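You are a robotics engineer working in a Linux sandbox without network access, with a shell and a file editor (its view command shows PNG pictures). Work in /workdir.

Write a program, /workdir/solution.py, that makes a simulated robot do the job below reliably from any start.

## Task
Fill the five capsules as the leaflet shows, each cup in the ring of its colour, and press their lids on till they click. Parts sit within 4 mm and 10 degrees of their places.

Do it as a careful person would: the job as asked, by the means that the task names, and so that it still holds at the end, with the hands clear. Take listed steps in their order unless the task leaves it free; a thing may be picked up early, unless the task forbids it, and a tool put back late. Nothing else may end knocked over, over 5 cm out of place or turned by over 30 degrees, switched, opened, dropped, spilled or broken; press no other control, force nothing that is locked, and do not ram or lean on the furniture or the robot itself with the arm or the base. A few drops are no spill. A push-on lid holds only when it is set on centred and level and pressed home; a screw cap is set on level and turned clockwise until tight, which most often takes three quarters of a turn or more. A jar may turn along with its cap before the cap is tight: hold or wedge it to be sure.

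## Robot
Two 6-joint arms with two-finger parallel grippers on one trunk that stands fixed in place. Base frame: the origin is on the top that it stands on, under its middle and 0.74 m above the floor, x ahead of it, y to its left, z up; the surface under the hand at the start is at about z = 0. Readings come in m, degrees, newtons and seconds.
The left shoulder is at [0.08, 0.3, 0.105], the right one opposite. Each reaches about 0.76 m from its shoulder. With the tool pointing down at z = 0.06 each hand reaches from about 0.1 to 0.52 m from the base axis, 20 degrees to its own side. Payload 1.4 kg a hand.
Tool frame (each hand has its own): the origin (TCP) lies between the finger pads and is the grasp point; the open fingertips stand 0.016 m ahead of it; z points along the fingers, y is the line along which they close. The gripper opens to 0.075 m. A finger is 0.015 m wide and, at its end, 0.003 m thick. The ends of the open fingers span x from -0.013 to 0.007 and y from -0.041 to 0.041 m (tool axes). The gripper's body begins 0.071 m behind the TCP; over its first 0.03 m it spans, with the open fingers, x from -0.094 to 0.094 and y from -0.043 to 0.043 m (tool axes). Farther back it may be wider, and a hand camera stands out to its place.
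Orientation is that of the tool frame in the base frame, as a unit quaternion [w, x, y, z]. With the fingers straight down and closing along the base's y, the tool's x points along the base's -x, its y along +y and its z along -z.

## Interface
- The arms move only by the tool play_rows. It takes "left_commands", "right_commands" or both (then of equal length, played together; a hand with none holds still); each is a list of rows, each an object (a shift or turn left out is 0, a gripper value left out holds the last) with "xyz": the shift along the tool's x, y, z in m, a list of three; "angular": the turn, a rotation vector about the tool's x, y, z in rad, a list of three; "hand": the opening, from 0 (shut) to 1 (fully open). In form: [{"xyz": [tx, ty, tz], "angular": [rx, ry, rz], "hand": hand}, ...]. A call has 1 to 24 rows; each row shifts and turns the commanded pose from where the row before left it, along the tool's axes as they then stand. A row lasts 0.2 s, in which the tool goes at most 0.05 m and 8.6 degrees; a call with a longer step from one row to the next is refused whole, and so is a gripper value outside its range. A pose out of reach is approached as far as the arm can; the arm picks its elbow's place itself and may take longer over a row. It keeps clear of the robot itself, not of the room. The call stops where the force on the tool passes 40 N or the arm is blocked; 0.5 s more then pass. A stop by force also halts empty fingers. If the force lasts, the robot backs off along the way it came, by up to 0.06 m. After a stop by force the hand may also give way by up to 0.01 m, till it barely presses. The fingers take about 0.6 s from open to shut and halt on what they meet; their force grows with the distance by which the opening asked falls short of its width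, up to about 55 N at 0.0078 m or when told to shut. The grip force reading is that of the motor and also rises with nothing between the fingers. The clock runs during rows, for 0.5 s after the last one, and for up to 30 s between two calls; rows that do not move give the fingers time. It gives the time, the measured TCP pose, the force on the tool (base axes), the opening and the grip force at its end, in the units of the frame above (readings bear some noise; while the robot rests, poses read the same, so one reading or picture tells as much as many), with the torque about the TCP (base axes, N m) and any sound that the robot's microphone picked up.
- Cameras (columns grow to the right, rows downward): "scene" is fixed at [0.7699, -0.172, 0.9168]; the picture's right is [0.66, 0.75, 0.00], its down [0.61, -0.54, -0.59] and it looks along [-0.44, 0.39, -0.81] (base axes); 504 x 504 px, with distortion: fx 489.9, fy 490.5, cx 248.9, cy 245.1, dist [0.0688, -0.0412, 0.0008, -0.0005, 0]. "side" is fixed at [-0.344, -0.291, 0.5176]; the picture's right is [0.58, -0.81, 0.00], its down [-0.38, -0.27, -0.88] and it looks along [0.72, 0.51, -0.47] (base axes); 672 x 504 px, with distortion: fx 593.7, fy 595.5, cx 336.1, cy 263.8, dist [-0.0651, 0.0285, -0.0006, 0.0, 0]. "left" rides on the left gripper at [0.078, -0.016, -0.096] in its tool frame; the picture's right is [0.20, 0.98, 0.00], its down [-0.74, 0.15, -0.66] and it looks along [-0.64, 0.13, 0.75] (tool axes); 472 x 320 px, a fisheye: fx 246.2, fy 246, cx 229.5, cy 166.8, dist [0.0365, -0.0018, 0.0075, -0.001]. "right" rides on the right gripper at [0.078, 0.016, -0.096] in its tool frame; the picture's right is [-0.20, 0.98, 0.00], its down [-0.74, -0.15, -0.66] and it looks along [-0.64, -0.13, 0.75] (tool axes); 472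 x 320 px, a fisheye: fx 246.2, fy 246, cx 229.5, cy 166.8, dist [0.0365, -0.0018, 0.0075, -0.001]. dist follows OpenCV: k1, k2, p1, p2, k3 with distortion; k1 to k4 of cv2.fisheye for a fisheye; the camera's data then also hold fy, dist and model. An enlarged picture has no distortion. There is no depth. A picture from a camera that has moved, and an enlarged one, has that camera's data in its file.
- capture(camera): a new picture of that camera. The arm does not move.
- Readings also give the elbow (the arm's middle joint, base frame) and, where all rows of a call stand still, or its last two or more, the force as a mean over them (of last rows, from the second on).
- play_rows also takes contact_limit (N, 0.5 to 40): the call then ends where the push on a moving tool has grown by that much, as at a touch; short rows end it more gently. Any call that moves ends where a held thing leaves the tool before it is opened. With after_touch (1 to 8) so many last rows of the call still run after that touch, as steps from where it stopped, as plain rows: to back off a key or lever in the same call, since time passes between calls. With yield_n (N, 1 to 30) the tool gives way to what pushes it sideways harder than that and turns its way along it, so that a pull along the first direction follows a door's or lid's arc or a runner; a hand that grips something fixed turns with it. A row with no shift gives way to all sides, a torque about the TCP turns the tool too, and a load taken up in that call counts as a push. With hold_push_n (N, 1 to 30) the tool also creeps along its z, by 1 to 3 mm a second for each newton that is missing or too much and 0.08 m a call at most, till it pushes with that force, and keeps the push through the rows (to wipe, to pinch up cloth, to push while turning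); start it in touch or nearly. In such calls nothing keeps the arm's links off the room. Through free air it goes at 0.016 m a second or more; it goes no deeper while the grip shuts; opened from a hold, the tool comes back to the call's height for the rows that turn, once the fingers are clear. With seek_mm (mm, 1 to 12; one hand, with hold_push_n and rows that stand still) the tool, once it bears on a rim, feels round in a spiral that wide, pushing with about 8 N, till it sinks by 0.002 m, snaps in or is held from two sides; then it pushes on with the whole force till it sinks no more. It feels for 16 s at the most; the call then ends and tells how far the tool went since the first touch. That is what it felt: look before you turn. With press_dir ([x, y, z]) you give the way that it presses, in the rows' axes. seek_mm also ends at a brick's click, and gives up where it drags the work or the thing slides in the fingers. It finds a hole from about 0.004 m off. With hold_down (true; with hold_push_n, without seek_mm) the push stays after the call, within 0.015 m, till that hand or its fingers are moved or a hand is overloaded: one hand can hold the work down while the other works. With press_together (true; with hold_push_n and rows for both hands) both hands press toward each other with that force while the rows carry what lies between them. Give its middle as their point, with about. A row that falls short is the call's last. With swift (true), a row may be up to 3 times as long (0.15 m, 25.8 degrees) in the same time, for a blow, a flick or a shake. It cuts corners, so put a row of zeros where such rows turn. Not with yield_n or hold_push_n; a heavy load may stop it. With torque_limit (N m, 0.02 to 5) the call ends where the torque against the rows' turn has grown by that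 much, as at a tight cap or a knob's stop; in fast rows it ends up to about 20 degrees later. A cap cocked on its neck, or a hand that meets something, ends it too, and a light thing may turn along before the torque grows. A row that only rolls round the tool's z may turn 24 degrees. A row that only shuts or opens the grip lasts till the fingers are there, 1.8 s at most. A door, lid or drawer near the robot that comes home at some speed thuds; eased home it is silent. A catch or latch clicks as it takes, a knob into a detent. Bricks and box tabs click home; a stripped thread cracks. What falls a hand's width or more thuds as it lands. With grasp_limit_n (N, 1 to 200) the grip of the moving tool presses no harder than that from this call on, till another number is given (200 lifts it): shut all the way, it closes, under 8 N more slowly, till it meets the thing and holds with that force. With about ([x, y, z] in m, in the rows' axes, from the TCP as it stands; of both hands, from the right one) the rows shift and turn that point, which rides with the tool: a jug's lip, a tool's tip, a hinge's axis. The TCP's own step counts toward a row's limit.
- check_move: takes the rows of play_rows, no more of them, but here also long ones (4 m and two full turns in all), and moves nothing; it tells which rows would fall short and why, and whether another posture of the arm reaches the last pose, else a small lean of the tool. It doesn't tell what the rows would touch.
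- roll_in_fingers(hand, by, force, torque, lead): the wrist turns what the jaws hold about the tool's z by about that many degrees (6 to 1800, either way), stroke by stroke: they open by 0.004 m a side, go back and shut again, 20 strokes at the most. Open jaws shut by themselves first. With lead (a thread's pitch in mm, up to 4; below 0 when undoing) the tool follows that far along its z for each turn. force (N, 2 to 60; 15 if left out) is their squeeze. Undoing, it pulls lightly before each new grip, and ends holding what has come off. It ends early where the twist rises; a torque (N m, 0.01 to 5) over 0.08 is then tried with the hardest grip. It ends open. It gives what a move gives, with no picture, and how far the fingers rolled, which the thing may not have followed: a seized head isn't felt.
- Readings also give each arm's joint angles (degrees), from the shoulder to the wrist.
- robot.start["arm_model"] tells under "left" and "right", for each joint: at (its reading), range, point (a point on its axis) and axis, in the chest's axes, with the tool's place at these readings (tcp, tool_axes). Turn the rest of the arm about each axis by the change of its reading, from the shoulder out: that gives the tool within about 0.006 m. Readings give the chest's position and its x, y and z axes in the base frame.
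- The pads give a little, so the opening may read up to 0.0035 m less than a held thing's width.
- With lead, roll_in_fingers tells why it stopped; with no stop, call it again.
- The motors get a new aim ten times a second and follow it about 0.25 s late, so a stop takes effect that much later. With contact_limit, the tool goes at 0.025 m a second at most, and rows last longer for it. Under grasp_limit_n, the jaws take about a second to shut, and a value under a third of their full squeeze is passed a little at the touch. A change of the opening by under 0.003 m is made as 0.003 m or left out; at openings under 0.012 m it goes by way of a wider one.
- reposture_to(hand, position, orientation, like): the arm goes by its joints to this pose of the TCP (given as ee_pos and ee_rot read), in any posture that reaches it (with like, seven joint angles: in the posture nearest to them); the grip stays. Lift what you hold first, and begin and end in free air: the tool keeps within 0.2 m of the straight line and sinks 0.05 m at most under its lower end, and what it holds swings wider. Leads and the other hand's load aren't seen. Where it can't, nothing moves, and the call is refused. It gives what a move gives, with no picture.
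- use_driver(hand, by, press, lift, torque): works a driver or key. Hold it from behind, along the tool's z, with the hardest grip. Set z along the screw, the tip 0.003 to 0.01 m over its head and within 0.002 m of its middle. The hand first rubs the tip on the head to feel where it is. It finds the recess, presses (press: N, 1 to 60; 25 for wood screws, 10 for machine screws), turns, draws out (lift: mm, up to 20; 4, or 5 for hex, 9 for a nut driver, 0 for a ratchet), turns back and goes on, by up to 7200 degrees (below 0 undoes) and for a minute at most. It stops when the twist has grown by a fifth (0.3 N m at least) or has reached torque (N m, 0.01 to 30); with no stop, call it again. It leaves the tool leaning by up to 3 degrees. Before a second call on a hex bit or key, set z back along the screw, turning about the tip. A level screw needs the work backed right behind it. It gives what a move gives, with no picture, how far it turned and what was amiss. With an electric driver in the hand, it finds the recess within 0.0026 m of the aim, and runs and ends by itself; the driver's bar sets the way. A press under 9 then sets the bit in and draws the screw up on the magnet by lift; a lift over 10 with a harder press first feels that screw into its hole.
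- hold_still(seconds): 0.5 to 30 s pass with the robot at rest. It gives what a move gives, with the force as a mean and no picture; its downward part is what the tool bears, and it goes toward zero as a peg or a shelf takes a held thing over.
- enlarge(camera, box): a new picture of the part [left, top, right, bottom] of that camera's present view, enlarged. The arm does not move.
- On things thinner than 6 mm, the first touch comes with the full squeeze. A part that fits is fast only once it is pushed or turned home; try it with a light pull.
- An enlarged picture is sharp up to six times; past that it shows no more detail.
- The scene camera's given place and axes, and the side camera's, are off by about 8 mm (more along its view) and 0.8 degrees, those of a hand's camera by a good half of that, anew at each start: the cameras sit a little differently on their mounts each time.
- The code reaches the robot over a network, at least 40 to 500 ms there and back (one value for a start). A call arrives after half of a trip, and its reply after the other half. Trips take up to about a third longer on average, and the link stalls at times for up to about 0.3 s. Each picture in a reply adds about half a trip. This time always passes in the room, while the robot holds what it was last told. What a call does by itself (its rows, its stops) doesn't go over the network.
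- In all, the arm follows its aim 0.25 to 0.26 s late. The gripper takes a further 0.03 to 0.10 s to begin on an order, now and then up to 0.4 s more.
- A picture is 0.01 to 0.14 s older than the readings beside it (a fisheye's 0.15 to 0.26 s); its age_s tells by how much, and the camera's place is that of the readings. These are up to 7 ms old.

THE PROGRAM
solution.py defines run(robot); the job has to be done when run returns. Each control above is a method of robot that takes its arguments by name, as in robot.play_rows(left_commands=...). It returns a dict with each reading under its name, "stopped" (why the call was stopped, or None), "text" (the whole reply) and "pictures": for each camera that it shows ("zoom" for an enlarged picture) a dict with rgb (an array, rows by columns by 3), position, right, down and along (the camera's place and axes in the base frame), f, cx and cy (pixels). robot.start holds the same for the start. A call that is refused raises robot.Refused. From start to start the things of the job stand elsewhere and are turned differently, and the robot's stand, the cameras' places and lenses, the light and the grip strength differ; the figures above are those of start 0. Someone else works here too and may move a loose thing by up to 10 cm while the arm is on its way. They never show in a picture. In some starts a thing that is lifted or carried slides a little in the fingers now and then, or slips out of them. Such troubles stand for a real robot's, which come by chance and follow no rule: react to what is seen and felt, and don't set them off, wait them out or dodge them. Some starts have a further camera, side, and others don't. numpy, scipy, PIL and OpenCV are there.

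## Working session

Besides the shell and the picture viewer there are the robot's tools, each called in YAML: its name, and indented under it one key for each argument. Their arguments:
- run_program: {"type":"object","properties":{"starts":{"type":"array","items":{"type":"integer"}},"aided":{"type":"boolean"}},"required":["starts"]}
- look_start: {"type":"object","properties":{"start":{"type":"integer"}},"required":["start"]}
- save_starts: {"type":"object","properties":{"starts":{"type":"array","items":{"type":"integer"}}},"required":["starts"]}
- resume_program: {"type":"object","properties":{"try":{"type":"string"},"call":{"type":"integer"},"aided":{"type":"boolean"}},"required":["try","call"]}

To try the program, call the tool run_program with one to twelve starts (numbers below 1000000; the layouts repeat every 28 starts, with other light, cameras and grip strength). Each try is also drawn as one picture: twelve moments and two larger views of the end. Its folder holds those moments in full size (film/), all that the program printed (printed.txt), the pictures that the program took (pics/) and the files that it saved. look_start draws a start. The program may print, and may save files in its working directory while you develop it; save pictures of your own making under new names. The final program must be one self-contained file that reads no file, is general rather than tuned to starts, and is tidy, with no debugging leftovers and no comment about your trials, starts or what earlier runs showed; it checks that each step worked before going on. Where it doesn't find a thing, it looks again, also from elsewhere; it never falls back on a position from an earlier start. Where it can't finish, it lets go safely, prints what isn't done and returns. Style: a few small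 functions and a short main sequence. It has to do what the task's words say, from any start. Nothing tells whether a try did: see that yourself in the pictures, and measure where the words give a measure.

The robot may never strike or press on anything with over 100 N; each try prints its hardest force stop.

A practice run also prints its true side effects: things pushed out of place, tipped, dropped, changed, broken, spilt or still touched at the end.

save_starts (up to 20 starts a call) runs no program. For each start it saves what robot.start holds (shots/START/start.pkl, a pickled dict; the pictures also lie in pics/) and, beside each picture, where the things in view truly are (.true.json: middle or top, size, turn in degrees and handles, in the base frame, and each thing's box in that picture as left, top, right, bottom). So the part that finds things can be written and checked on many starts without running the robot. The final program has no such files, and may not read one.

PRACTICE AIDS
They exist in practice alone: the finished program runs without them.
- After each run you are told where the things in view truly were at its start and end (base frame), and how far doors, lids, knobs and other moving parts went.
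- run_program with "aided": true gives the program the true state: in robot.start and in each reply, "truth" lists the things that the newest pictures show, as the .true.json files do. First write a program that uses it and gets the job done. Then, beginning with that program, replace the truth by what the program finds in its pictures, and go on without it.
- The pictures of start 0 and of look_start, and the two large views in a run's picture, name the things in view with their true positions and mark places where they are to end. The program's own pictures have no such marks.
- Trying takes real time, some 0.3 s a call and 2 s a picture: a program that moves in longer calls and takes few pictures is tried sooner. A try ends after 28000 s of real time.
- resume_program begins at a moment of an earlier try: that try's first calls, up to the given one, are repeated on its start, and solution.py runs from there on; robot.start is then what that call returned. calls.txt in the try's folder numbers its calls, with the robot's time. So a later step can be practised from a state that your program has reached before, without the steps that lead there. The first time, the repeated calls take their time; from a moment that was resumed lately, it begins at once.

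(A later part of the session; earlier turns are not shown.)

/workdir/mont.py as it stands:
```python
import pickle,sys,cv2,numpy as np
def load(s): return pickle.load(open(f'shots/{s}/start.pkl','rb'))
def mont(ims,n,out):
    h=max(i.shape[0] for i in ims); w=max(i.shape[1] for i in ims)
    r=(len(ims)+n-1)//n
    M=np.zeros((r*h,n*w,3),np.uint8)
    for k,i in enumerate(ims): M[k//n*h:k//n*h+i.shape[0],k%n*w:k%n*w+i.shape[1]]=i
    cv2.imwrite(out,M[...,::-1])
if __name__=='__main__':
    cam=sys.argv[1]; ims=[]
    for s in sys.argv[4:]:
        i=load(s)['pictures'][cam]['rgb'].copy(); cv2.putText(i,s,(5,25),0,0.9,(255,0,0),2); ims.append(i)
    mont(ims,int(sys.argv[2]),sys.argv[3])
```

View /workdir/v/a.png

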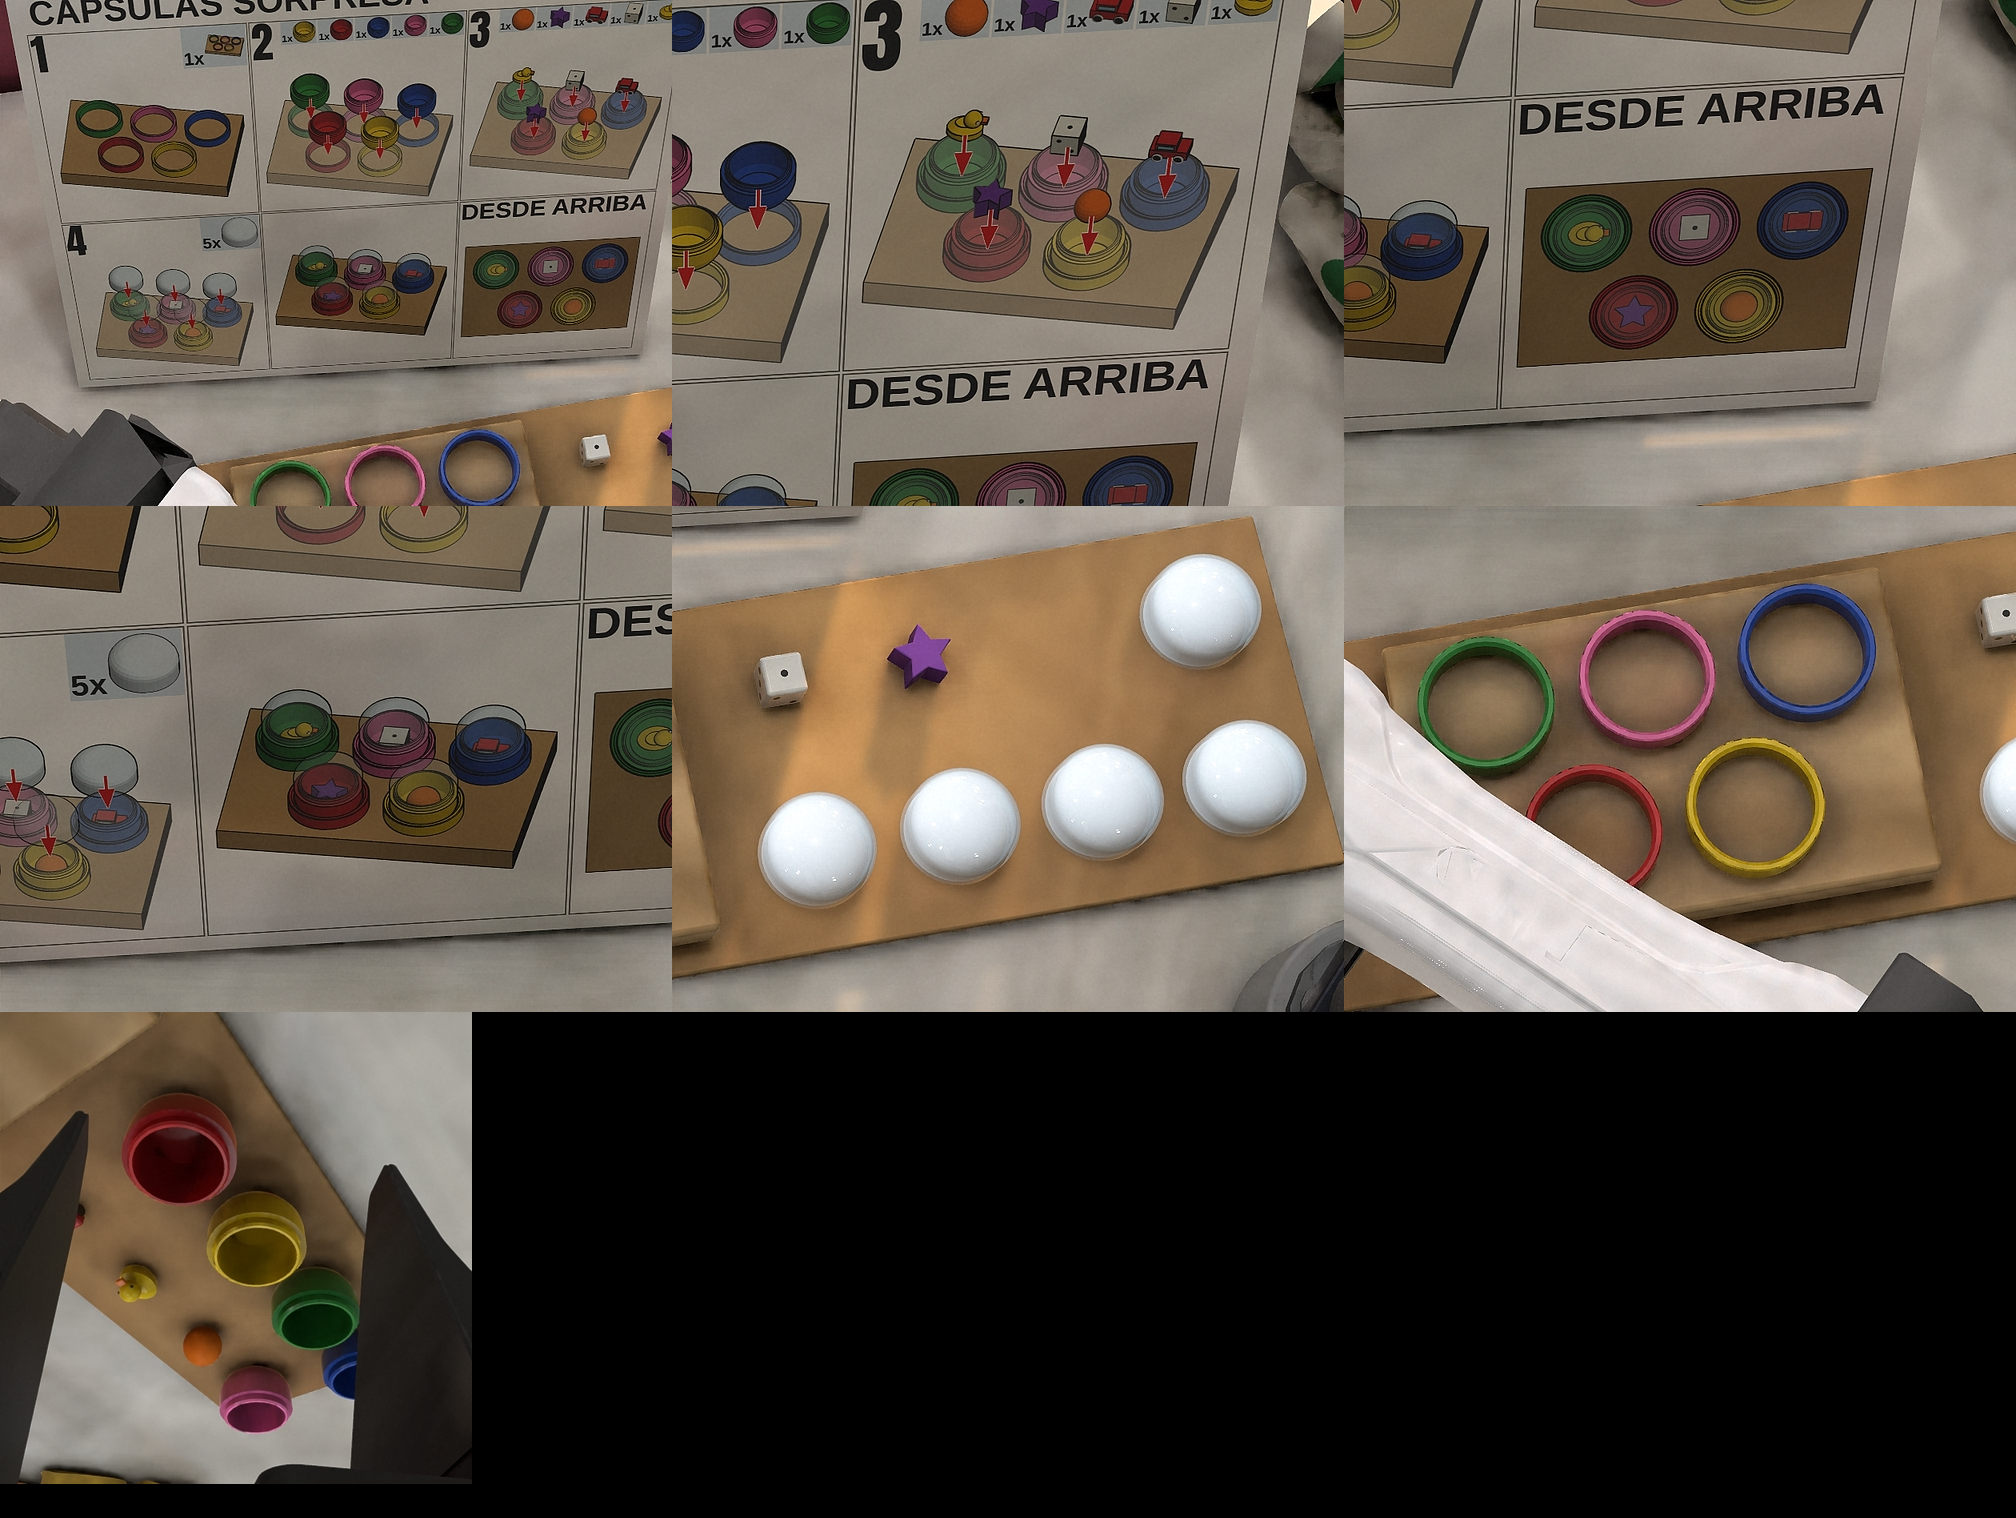

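View /workdir/runs/003_start4/film.png

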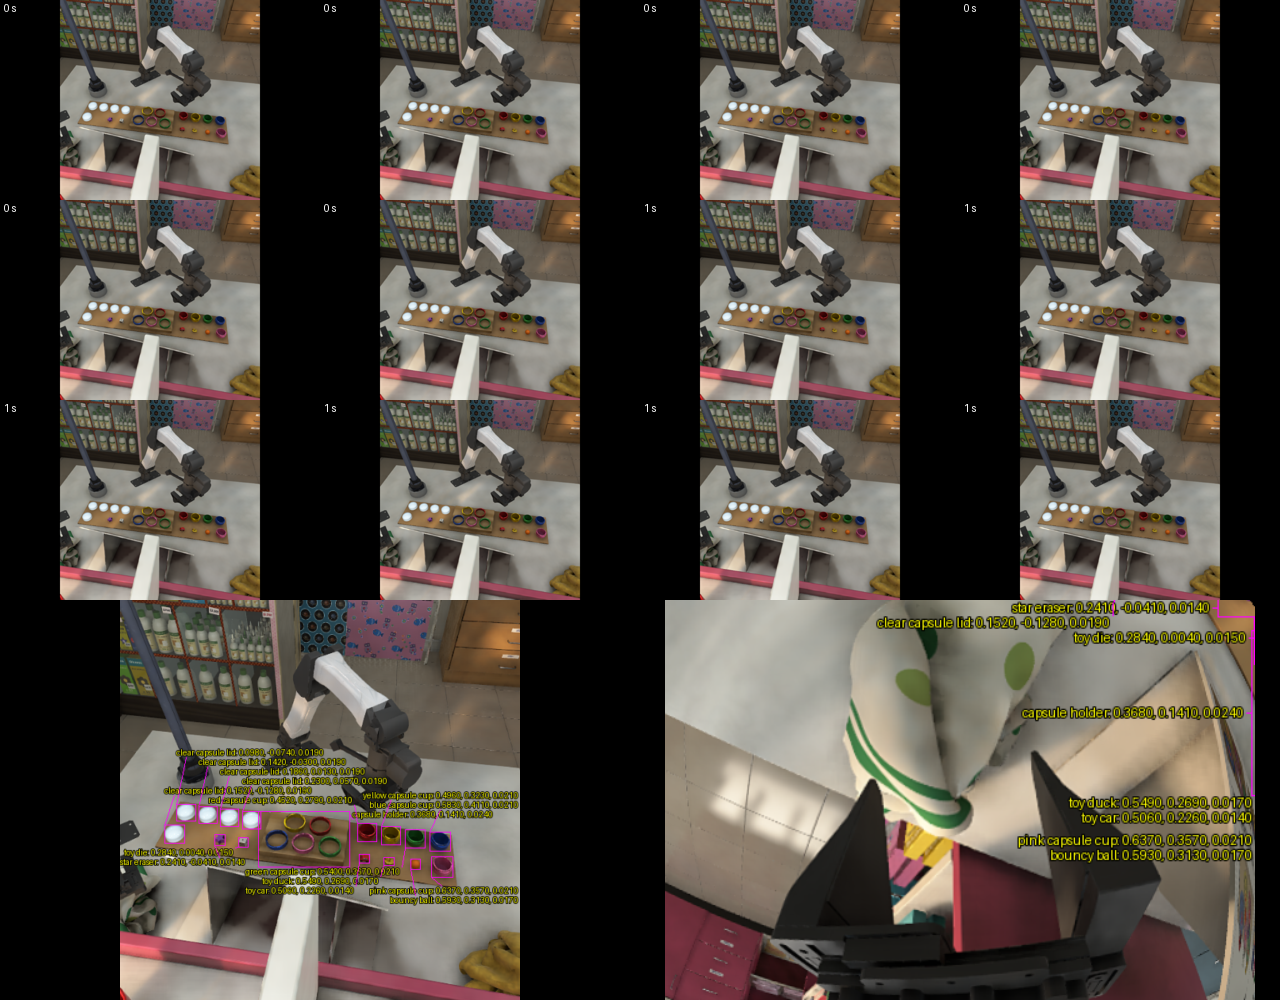

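```bash
cd /workdir; cat > solution.py <<'E'
import numpy as np, time
from scipy.spatial.transform import Rotation as Rot
def pose(r,h='left'):
    q=r[h+'_ee_rot']; return np.array(r[h+'_ee_pos']),Rot.from_quat([q[1],q[2],q[3],q[0]])
def run(robot):
    r=robot.start
    p0,R0=pose(r)
    cp,cR=p0.copy(),R0
    def go(d,n=1,still=0,**k):
        nonlocal cp,r
        rows=[{'xyz':list(cR.inv().apply(np.array(d)/n))}]*n+[{'xyz':[0,0,0]}]*still
        t=time.time()
        r=robot.play_rows(left_commands=rows,**k)
        cp=cp+d
        p,R=pose(r)
        print(np.array(d)*1000,'t',r['time'],'err',((p-cp)*1000).round(1),np.degrees((R*cR.inv()).as_rotvec()).round(2),r['left_contact_force'],r['left_joint angles'],list(r['pictures']),round(time.time()-t,2))
    go([0,0,0]); print(r['text']); print(r.keys())
    go([0,0,0])
    go([0,0,0.05],2)
    go([0,0,0])
    for i in range(4): go([0.001,0,0])
    for i in range(6): go([-0.001,0,0])
    for i in range(4): go([0,0.001,0])
    for i in range(6): go([0,-0.001,0])
    for i in range(6): go([0,0,-0.002])
    for i in range(6): go([0,0,0.002])
    go([-0.05,-0.1,0],4)
    go([0,0,0])
    go([0,0,-0.04],4)
    go([0,0,0])
    for b in ([0,0,472,320],[76,0,396,320],[136,60,336,260],[180,80,280,180],[130,100,330,200]):
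        r=robot.enlarge(camera='left',box=b)
        print(r['text']); print({k:v for k,v in r['pictures']['zoom'].items() if k!='rgb'}, r['pictures']['zoom']['rgb'].shape)
    r=robot.capture(camera='left'); print(r['text'], r.keys())
    r=robot.check_move(left_commands=[{'xyz':[-0.3,0,0]}]); print(r)
    r=robot.hold_still(seconds=0.5); print(r['text'])
    r=robot.reposture_to(hand='left',position=[0.35,0.15,0.15],orientation=[0,0,1,0]); print(r['text'])
    cp=np.array([0.35,0.15,0.15]);cR=Rot.from_quat([0,1,0,0])
    go([0,0,0])
E
```

```text
(no output)
```

run_program:
  starts: [4]

```text
start 4: the program ran to its end; ended at 37 s after 50 calls; force stops 0; side effects: none; picture: runs/004_start4/film.png
truly, at the start (base frame, m): capsule holder middle [0.368, 0.141, 0.024], turned -135.0 degrees; green capsule cup middle [0.54, 0.367, 0.021], turned -135.0 degrees; toy duck middle [0.549, 0.269, 0.017], turned -135.0 degrees; pink capsule cup middle [0.637, 0.357, 0.021], turned -135.0 degrees; toy die middle [0.284, 0.004, 0.015], turned -135.0 degrees; blue capsule cup middle [0.583, 0.411, 0.021], turned -135.0 degrees; toy car middle [0.506, 0.226, 0.014], turned -135.0 degrees; red capsule cup middle [0.452, 0.279, 0.021], turned -135.0 degrees; star eraser middle [0.241, -0.041, 0.014], turned -135.0 degrees; yellow capsule cup middle [0.496, 0.323, 0.021], turned -135.0 degrees; bouncy ball middle [0.593, 0.313, 0.017], turned -135.0 degrees; clear capsule lid middle [0.152, -0.128, 0.019], turned -135.0 degrees; clear capsule lid middle [0.23, 0.057, 0.019], turned -135.0 degrees; clear capsule lid middle [0.186, 0.013, 0.019], turned -135.0 degrees; clear capsule lid middle [0.142, -0.03, 0.019], turned -135.0 degrees; clear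 capsule lid middle [0.098, -0.074, 0.019], turned -135.0 degrees
truly, at the end (base frame, m): capsule holder middle [0.368, 0.141, 0.024], turned -135.0 degrees; green capsule cup middle [0.54, 0.367, 0.021], turned -135.0 degrees; toy duck middle [0.549, 0.269, 0.017], turned -135.0 degrees; pink capsule cup middle [0.637, 0.357, 0.021], turned -135.0 degrees; toy die middle [0.284, 0.004, 0.015], turned -135.0 degrees; blue capsule cup middle [0.583, 0.411, 0.021], turned -135.0 degrees; toy car middle [0.506, 0.226, 0.014], turned -135.0 degrees; red capsule cup middle [0.452, 0.279, 0.021], turned -135.0 degrees; star eraser middle [0.241, -0.041, 0.014], turned -135.0 degrees; yellow capsule cup middle [0.496, 0.323, 0.021], turned -135.0 degrees; bouncy ball middle [0.593, 0.313, 0.017], turned -135.0 degrees; clear capsule lid middle [0.152, -0.128, 0.019], turned -135.0 degrees; clear capsule lid middle [0.23, 0.057, 0.019], turned -135.0 degrees; clear capsule lid middle [0.186, 0.013, 0.019], turned -135.0 degrees; clear capsule lid middle [0.142, -0.03, 0.019], turned -135.0 degrees; clear capsule lid middle [0.098, -0.074, 0.019], turned -135.0 degrees
]), 'down': array([0.7578, 0.1636, 0.6317]), 'along': array([ 0.6211,  0.116 , -0.7751]), 'f': 1104.4, 'cx': 233.3, 'cy': 410.9, 'age_s': 0.198} (472, 472, 3)
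2.19 times; it has an f, cx and cy of its own
{'position': array([0.2726, 0.1782, 0.2091]), 'right': array([-0.2001,  0.9797, -0.0138]), 'down': array([0.7578, 0.1636, 0.6317]), 'along': array([ 0.6211,  0.116 , -0.7751]), 'f': 539.7, 'cx': 234.5, 'cy': 276.1, 'age_s': 0.215} (472, 472, 3)
taken dict_keys(['stopped', 'text', 'taken', 'pictures'])
{'stopped': None, 'text': 'left hand would fall short: row 1 (row 1: joint 4 at its end (1 is at the shoulder); short by 0.201 m and 0.0 degrees; no clear posture reaches the last pose from here)', 'left hand would fall short': 'row 1 (row 1: joint 4 at its end (1 is at the shoulder); short by 0.201 m and 0.0 degrees; no clear posture reaches the last pose from here)', 'pictures': {}}
time: 35.6
left_ee_pos: [0.3471, 0.1924, 0.111]
left_ee_rot: [-0.014, 0.002, 1.0, -0.01]
left_contact_force: [3.0, -0.7, 0.6]
left_mean force: [2.98, -0.79, 0.96]
left_ft_torque: [0.01, 0.05, 0.01]
left_opening: 0.0751
left_grip_force: 0.0
left_joint angles: [17.3, 17.8, 0.0, 87.3, 76.0, 88.5, 17.1]
left_elbow: [0.156, 0.2702, 0.3559]
right_ee_pos: [0.307, -0.2929, 0.1242]
right_ee_rot: [-0.003, 0.003, 1.0, 0.01]
right_contact_force: [-0.2, 0.2, 0.9]
right_mean force: [-0.29, -0.07, 0.13]
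right_ft_torque: [0.0, 0.03, 0.03]
right_opening: 0.0751
right_grip_force: 0.0
right_joint angles: [0.7, 4.3, 0.0, 100.4, 75.5, 88.9, 1.1]
right_elbow: [0.0999, -0.2991, 0.3678]
chest position: [-0.0, -0.0001, 0.105]
chest axes: [[1.0, 0.0, 0.0], [0.0, 1.0, 0.0], [0.0, 0.0, 1.0]]
time: 36.6
left_ee_pos: [0.3535, 0.1462, 0.1529]
left_ee_rot: [0.015, 0.011, 1.0, -0.019]
left_contact_force: [-3.2, 1.2, -1.5]
left_ft_torque: [-0.07, -0.05, -0.05]
left_opening: 0.0751
left_grip_force: 0.1
left_joint angles: [24.0, 20.4, 0.0, 73.9, 83.2, 88.7, 22.8]
left_elbow: [0.162, 0.254, 0.3531]
right_ee_pos: [0.3069, -0.293, 0.1242]
right_ee_rot: [-0.003, 0.003, 1.0, 0.01]
right_contact_force: [0.0, -0.3, 0.3]
right_ft_torque: [0.01, -0.02, -0.02]
right_opening: 0.0751
right_grip_force: 0.1
right_joint angles: [0.7, 4.3, 0.0, 100.4, 75.5, 88.9, 1.1]
right_elbow: [0.0999, -0.2991, 0.3678]
chest position: [-0.0, -0.0001, 0.105]
chest axes: [[1.0, 0.0, 0.0], [0.0, 1.0, 0.0], [0.0, 0.0, 1.0]]
[0 0 0] t 37.4 err [-1.6 -1.9  1.7] [-1.38 -0.23 -0.69] [-2.9, 2.5, -1.4] [24.1, 20.7, 0.0, 73.9, 84.6, 88.8, 23.4] [] 1.1
```

```bash
cd /workdir; cut -c1-420 runs/004_start4/printed.txt | head -90; ls runs/004_start4/pics
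```

```text
[0 0 0] t 0.8 err [ 0.1 -0.3  0. ] [ 0.   -0.11  0.  ] [-0.9, 0.1, -0.3] [0.6, 24.9, 0.0, 75.9, 79.2, 88.8, 0.9] [] 1.08
time: 0.8
left_ee_pos: [0.3989, 0.2922, 0.117]
left_ee_rot: [0.0, -0.003, 1.0, -0.011]
left_contact_force: [-0.9, 0.1, -0.3]
left_mean force: [0.11, -0.11, 0.13]
left_ft_torque: [-0.01, 0.01, -0.01]
left_opening: 0.0751
left_grip_force: 0.0
left_joint angles: [0.6, 24.9, 0.0, 75.9, 79.2, 88.8, 0.9]
left_elbow: [0.191, 0.299, 0.344]
right_ee_pos: [0.307, -0.2929, 0.1242]
right_ee_rot: [-0.003, 0.003, 1.0, 0.01]
right_contact_force: [0.2, 0.2, -0.3]
right_mean force: [-0.18, 0.18, -0.1]
right_ft_torque: [0.03, 0.06, -0.06]
right_opening: 0.0751
right_grip_force: 0.1
right_joint angles: [0.7, 4.3, 0.0, 100.4, 75.5, 88.9, 1.1]
right_elbow: [0.0999, -0.2991, 0.3678]
left joints allow a turn about the tool's z of: [120.0, -120.0]
chest position: [-0.0, -0.0001, 0.105]
chest axes: [[1.0, 0.0, 0.0], [0.0, 1.0, 0.0], [0.0, 0.0, 1.0]]
dict_keys(['stopped', 'text', 'time', 'left_ee_pos', 'left_ee_rot', 'left_contact_force', 'left_mean force', 'left_ft_torque', 'left_opening', 'left_grip_force', 'left_joint angles', 'left_elbow', 'right_ee_pos', 'right_ee_rot', 'right_contact_force', 'right_mean force', 'right_ft_torque', 'right_opening', 'right_grip_force', 'right_joint angles', 'right_elbow', "left joints allow a turn about the tool's z of", 'ches
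[0 0 0] t 1.6 err [ 0.1 -0.3  0. ] [ 0.   -0.11  0.  ] [-0.2, 0.4, 0.7] [0.6, 24.9, 0.0, 75.9, 79.2, 88.8, 0.9] [] 0.73
[ 0.  0. 50.] t 2.7 err [ -0.4  -0.2 -12.1] [ 0.   -1.26  0.01] [-2.0, -0.3, -1.1] [0.6, 24.9, 0.0, 67.1, 86.9, 88.8, 0.9] [] 1.21
[0 0 0] t 3.5 err [ -0.5  -0.1 -12. ] [ 0.   -1.26  0.01] [-1.5, 0.4, -0.3] [0.6, 24.9, 0.0, 67.1, 87.0, 88.8, 0.9] [] 1.03
[1. 0. 0.] t 4.3 err [ -1.6   0.  -12. ] [ 0.   -1.15  0.01] [-4.4, 0.2, -2.2] [0.5, 24.9, 0.0, 67.1, 87.0, 88.8, 0.9] [] 0.88
[1. 0. 0.] t 5.1 err [ -1.5   0.2 -10.1] [ 0.12 -1.49  0.02] [-4.7, -0.5, -2.2] [0.5, 24.9, 0.0, 66.5, 87.1, 88.8, 0.9] [] 0.75
[1. 0. 0.] t 5.9 err [ -1.3   0.2 -11.2] [ 0.12 -1.37  0.02] [-4.1, 0.1, -1.8] [0.5, 25.3, 0.0, 66.2, 87.3, 88.8, 0.9] [] 1.85
[1. 0. 0.] t 6.7 err [ -1.9   0.2 -11. ] [ 0.   -1.37  0.02] [-4.3, -0.2, -1.4] [0.5, 25.3, 0.0, 66.1, 87.2, 88.7, 0.9] [] 0.95
[-1.  0.  0.] t 7.5 err [ -0.9   0.5 -10.9] [ 0.   -1.37  0.02] [-3.6, -0.6, -0.7] [0.5, 25.3, 0.0, 66.1, 87.2, 88.7, 0.8] [] 0.78
[-1.  0.  0.] t 8.3 err [  0.3   0.4 -10.8] [ 0.   -1.49  0.02] [-1.2, -0.5, 1.1] [0.5, 25.3, 0.0, 66.1, 87.2, 88.7, 0.9] [] 0.8
[-1.  0.  0.] t 9.1 err [  1.3   0.4 -10.8] [ 0.   -1.49  0.02] [-0.4, -0.2, 0.1] [0.5, 25.3, 0.0, 66.1, 87.2, 88.7, 0.9] [] 1.18
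[-1.  0.  0.] t 9.9 err [  2.3   0.2 -10.6] [ 0.   -1.49  0.02] [1.9, -0.3, 1.1] [0.5, 25.3, 0.0, 66.1, 87.2, 88.7, 0.9] [] 0.87
[-1.  0.  0.] t 10.7 err [  2.8   0.3 -11.1] [ 0.   -1.37  0.02] [1.7, -0.2, 1.2] [0.5, 25.3, 0.0, 66.2, 87.2, 88.7, 0.9] [] 1.06
[-1.  0.  0.] t 11.5 err [  3.6   0.4 -11.2] [ 0.   -1.37  0.02] [2.1, 0.3, 1.9] [0.5, 25.3, 0.0, 66.2, 87.2, 88.7, 0.9] [] 1.96
[0. 1. 0.] t 12.3 err [  3.6  -0.3 -11.2] [ 0.   -1.37  0.02] [1.8, -0.5, 1.7] [0.4, 25.3, 0.0, 66.3, 87.2, 88.7, 0.8] [] 0.95
[0. 1. 0.] t 13.1 err [  3.6  -0.9 -11.3] [ 0.   -1.37  0.02] [1.4, -0.2, 2.2] [0.4, 25.3, 0.0, 66.3, 87.2, 88.7, 0.8] [] 1.0
[0. 1. 0.] t 13.9 err [  3.6  -1.8 -11.3] [ 0.   -1.37  0.13] [1.7, -0.9, 0.7] [0.4, 25.3, 0.0, 66.3, 87.2, 88.7, 0.8] [] 0.96
[0. 1. 0.] t 14.7 err [  2.8  -2.3 -12. ] [ 0.   -1.03  0.13] [2.5, -1.5, 1.6] [0.3, 25.3, 0.0, 66.5, 87.2, 88.8, 0.8] [] 0.98
[ 0. -1.  0.] t 15.5 err [  2.4  -1.  -12.4] [ 0.   -0.91  0.24] [1.8, 0.2, 1.4] [0.2, 25.3, 0.0, 66.6, 87.2, 88.8, 0.8] [] 0.98
[ 0. -1.  0.] t 16.3 err [  2.4  -0.1 -12.5] [ 0.   -0.91  0.24] [1.6, 0.1, 1.1] [0.2, 25.3, 0.0, 66.7, 87.2, 88.7, 0.8] [] 0.95
[ 0. -1.  0.] t 17.1 err [  2.3   0.9 -12.5] [ 0.   -0.91  0.24] [1.6, -0.1, 1.0] [0.2, 25.3, 0.0, 66.7, 87.2, 88.7, 0.8] [] 1.85
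[ 0. -1.  0.] t 17.9 err [  2.3   1.3 -12.5] [ 0.   -0.92  0.12] [1.8, 0.3, 1.1] [0.3, 25.3, 0.0, 66.7, 87.2, 88.7, 0.8] [] 1.04
[ 0. -1.  0.] t 18.7 err [  2.2   2.  -12.6] [ 0.   -0.92  0.12] [2.0, -0.7, 1.0] [0.4, 25.3, 0.0, 66.7, 87.2, 88.7, 0.8] [] 0.86
[ 0. -1.  0.] t 19.5 err [  2.    2.1 -12.6] [ 0.   -0.8   0.01] [0.7, 0.6, -0.4] [0.5, 25.3, 0.0, 66.7, 87.3, 88.7, 0.9] [] 0.95
[ 0.  0. -2.] t 20.3 err [  2.    2.4 -10.7] [ 0.   -0.8   0.01] [0.9, 0.4, 1.2] [0.5, 25.3, 0.0, 66.7, 87.3, 88.7, 0.9] [] 1.04
[ 0.  0. -2.] t 21.1 err [ 2.1  2.5 -8.8] [ 0.   -0.92  0.01] [0.7, 0.8, 1.3] [0.5, 25.3, 0.0, 66.7, 87.2, 88.7, 0.9] [] 1.09
[ 0.  0. -2.] t 21.9 err [ 1.   2.4 -8.4] [ 0.   -0.57  0.01] [0.8, 0.0, 1.1] [0.5, 25.3, 0.0, 67.1, 87.1, 88.7, 0.9] [] 0.95
[ 0.  0. -2.] t 22.7 err [-1.3  2.7 -9.1] [-0.    0.23  0.11] [1.4, -0.3, 1.0] [0.4, 25.3, 0.0, 67.9, 87.1, 88.7, 0.8] [] 1.87
[ 0.  0. -2.] t 23.5 err [-0.8  2.2 -8.6] [-0.    0.12  0.11] [2.2, -0.3, 2.0] [0.5, 25.3, 0.0, 68.2, 86.7, 88.7, 0.9] [] 0.97
[ 0.  0. -2.] t 24.3 err [-0.5  2.1 -8.5] [-0.    0.12  0.11] [1.9, 0.3, 0.4] [0.5, 25.3, 0.0, 68.6, 86.3, 88.7, 0.9] [] 0.97
[0. 0. 2.] t 25.1 err [ -0.6   2.3 -10.5] [-0.    0.12  0.11] [1.1, 0.1, 0.3] [0.5, 25.3, 0.0, 68.7, 86.3, 88.7, 0.9] [] 0.92
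[0. 0. 2.] t 26.0 err [ -0.8   2.1 -12.4] [-0.    0.23 -0.  ] [0.7, -0.3, 0.0] [0.5, 25.3, 0.0, 68.7, 86.3, 88.7, 0.9] [] 1.12
[0. 0. 2.] t 26.8 err [ -0.9   2.2 -14.3] [-0.    0.23 -0.  ] [-1.3, -0.3, -1.2] [0.5, 25.3, 0.0, 68.7, 86.4, 88.7, 0.9] [] 1.01
[0. 0. 2.] t 27.6 err [ -1.    2.1 -15.9] [-0.    0.23 -0.  ] [-3.1, -0.3, -2.1] [0.5, 25.3, 0.0, 68.6, 86.5, 88.7, 0.9] [] 0.93
[0. 0. 2.] t 28.4 err [  0.8   2.4 -15.8] [ 0.   -0.34  0.12] [-2.7, 0.1, -2.3] [0.5, 25.3, 0.0, 68.0, 86.6, 88.7, 0.9] [] 1.77
[0. 0. 2.] t 29.2 err [  1.2   1.7 -15.3] [ 0.   -0.57  0.01] [-3.5, 0.7, -2.0] [0.6, 25.3, 0.0, 67.4, 86.9, 88.7, 0.9] [] 1.0
[ -50. -100.    0.] t 30.6 err [  0.6   3.  -14.9] [ 0.22  1.59 -1.51] [2.5, -1.3, 0.7] [17.2, 18.6, 0.0, 77.0, 85.7, 88.5, 16.1] [] 1.68
[0 0 0] t 31.4 err [  1.4   1.6 -15.1] [ 0.11  1.37 -0.59] [3.9, 0.1, -0.1] [17.3, 18.6, 0.0, 77.0, 85.5, 88.5, 17.0] [] 0.97
[  0.   0. -40.] t 32.8 err [ -1.6   2.6 -15.7] [ 0.34  1.94 -0.59] [3.4, -1.1, -0.2] [17.3, 17.9, 0.0, 87.3, 76.5, 88.5, 17.1] [] 1.76
[0 0 0] t 33.6 err [  0.4   1.9 -16. ] [ 0.11  1.48 -0.59] [3.1, -1.5, 0.7] [17.3, 17.9, 0.0, 87.3, 76.0, 88.5, 17.1] [] 1.88
0.52 times; it has an f, cx and cy of its own
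{'position': array([0.2727, 0.1782, 0.2091]), 'right': array([-0.2001,  0.9797, -0.0138]), 'down': array([0.7578, 0.1636, 0.6318]), 'along': array([ 0.6211,  0.1159, -0.7751]), 'f': 127.0, 'cx': 199.4, 'cy': 272.2, 'age_s': 0.209} (472, 472, 3)
1.08 times; it has an f, cx and cy of its own
{'position': array([0.2727, 0.1782, 0.2091]), 'right': array([-0.2001,  0.9797, -0.0138]), 'down': array([0.7578, 0.1636, 0.6318]), 'along': array([ 0.6211,  0.116 , -0.7751]), 'f': 265.1, 'cx': 222.8, 'cy': 249.4, 'age_s': 0.193} (472, 472, 3)
2.11 times; it has an f, cx and cy of its own
{'position': array([0.2727, 0.1782, 0.2091]), 'right': array([-0.2001,  0.9797, -0.0138]), 'down': array([0.7578, 0.1636, 0.6317]), 'along': array([ 0.6211,  0.116 , -0.7751]), 'f': 518.5, 'cx': 218.7, 'cy': 253.6, 'age_s': 0.19} (472, 472, 3)
4.49 times; it has an f, cx and cy of its own
{'position': array([0.2726, 0.1782, 0.2091]), 'right': array([-0.2001,  0.9797, -0.0138]), 'down': array([0.7578, 0.1636, 0.6317]), 'along': array([ 0.6211,  0.116 , -0.7751]), 'f': 1104.4, 'cx': 233.3, 'cy': 410.9, 'age_s': 0.198} (472, 472, 3)
2.19 times; it has an f, cx and cy of its own
{'position': array([0.2726, 0.1782, 0.2091]), 'right': array([-0.2001,  0.9797, -0.0138]), 'down': array([0.7578, 0.1636, 0.6317]), 'along': array([ 0.6211,  0.116 , -0.7751]), 'f': 539.7, 'cx': 234.5, 'cy': 276.1, 'age_s': 0.215} (472, 472, 3)
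taken dict_keys(['stopped', 'text', 'taken', 'pictures'])
{'stopped': None, 'text': 'left hand would fall short: row 1 (row 1: joint 4 at its end (1 is at the shoulder); short by 0.201 m and 0.0 degrees; no clear posture reaches the last pose from here)', 'left hand would fall short': 'row 1 (row 1: joint 4 at its end (1 is at the shoulder); short by 0.201 m and 0.0 degrees; no clear posture reaches the last pose from here)', 'pictures': {}}
time: 35.6
left_ee_pos: [0.3471, 0.1924, 0.111]
left_ee_rot: [-0.014, 0.002, 1.0, -0.01]
left_contact_force: [3.0, -0.7, 0.6]
left_mean force: [2.98, -0.79, 0.96]
left_ft_torque: [0.01, 0.05, 0.01]
left_opening: 0.0751
left_grip_force: 0.0
left_joint angles: [17.3, 17.8, 0.0, 87.3, 76.0, 88.5, 17.1]
left_elbow: [0.156, 0.2702, 0.3559]
right_ee_pos: [0.307, -0.2929, 0.1242]
right_ee_rot: [-0.003, 0.003, 1.0, 0.01]
right_contact_force: [-0.2, 0.2, 0.9]
right_mean force: [-0.29, -0.07, 0.13]
right_ft_torque: [0.0, 0.03, 0.03]
000_left.json
000_left.png
000_right.json
000_right.png
000_scene.json
000_scene.png
000_side.json
000_side.png
047_zoom.json
047_zoom.png
048_zoom.json
048_zoom.png
049_zoom.json
049_zoom.png
050_zoom.json
050_zoom.png
051_zoom.json
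051_zoom.png
052_left.json
052_left.png
```

```bash
cd /workdir; python3 - <<'E'
import cv2,glob
from mont import mont
fs=sorted(glob.glob('runs/004_start4/pics/0[45]*.png'));print(fs)
mont([cv2.imread(f)[...,::-1] for f in fs],3,'v/a.png')
ims=[]
import pickle
for s in [0,1,3,4,5,6,7,8,9,10,11,12]:
    ims.append(pickle.load(open(f'shots/{s}/start.pkl','rb'))['pictures']['left']['rgb'])
mont(ims,4,'v/b.png')
E
```

```text
['runs/004_start4/pics/047_zoom.png', 'runs/004_start4/pics/048_zoom.png', 'runs/004_start4/pics/049_zoom.png', 'runs/004_start4/pics/050_zoom.png', 'runs/004_start4/pics/051_zoom.png', 'runs/004_start4/pics/052_left.png']
```

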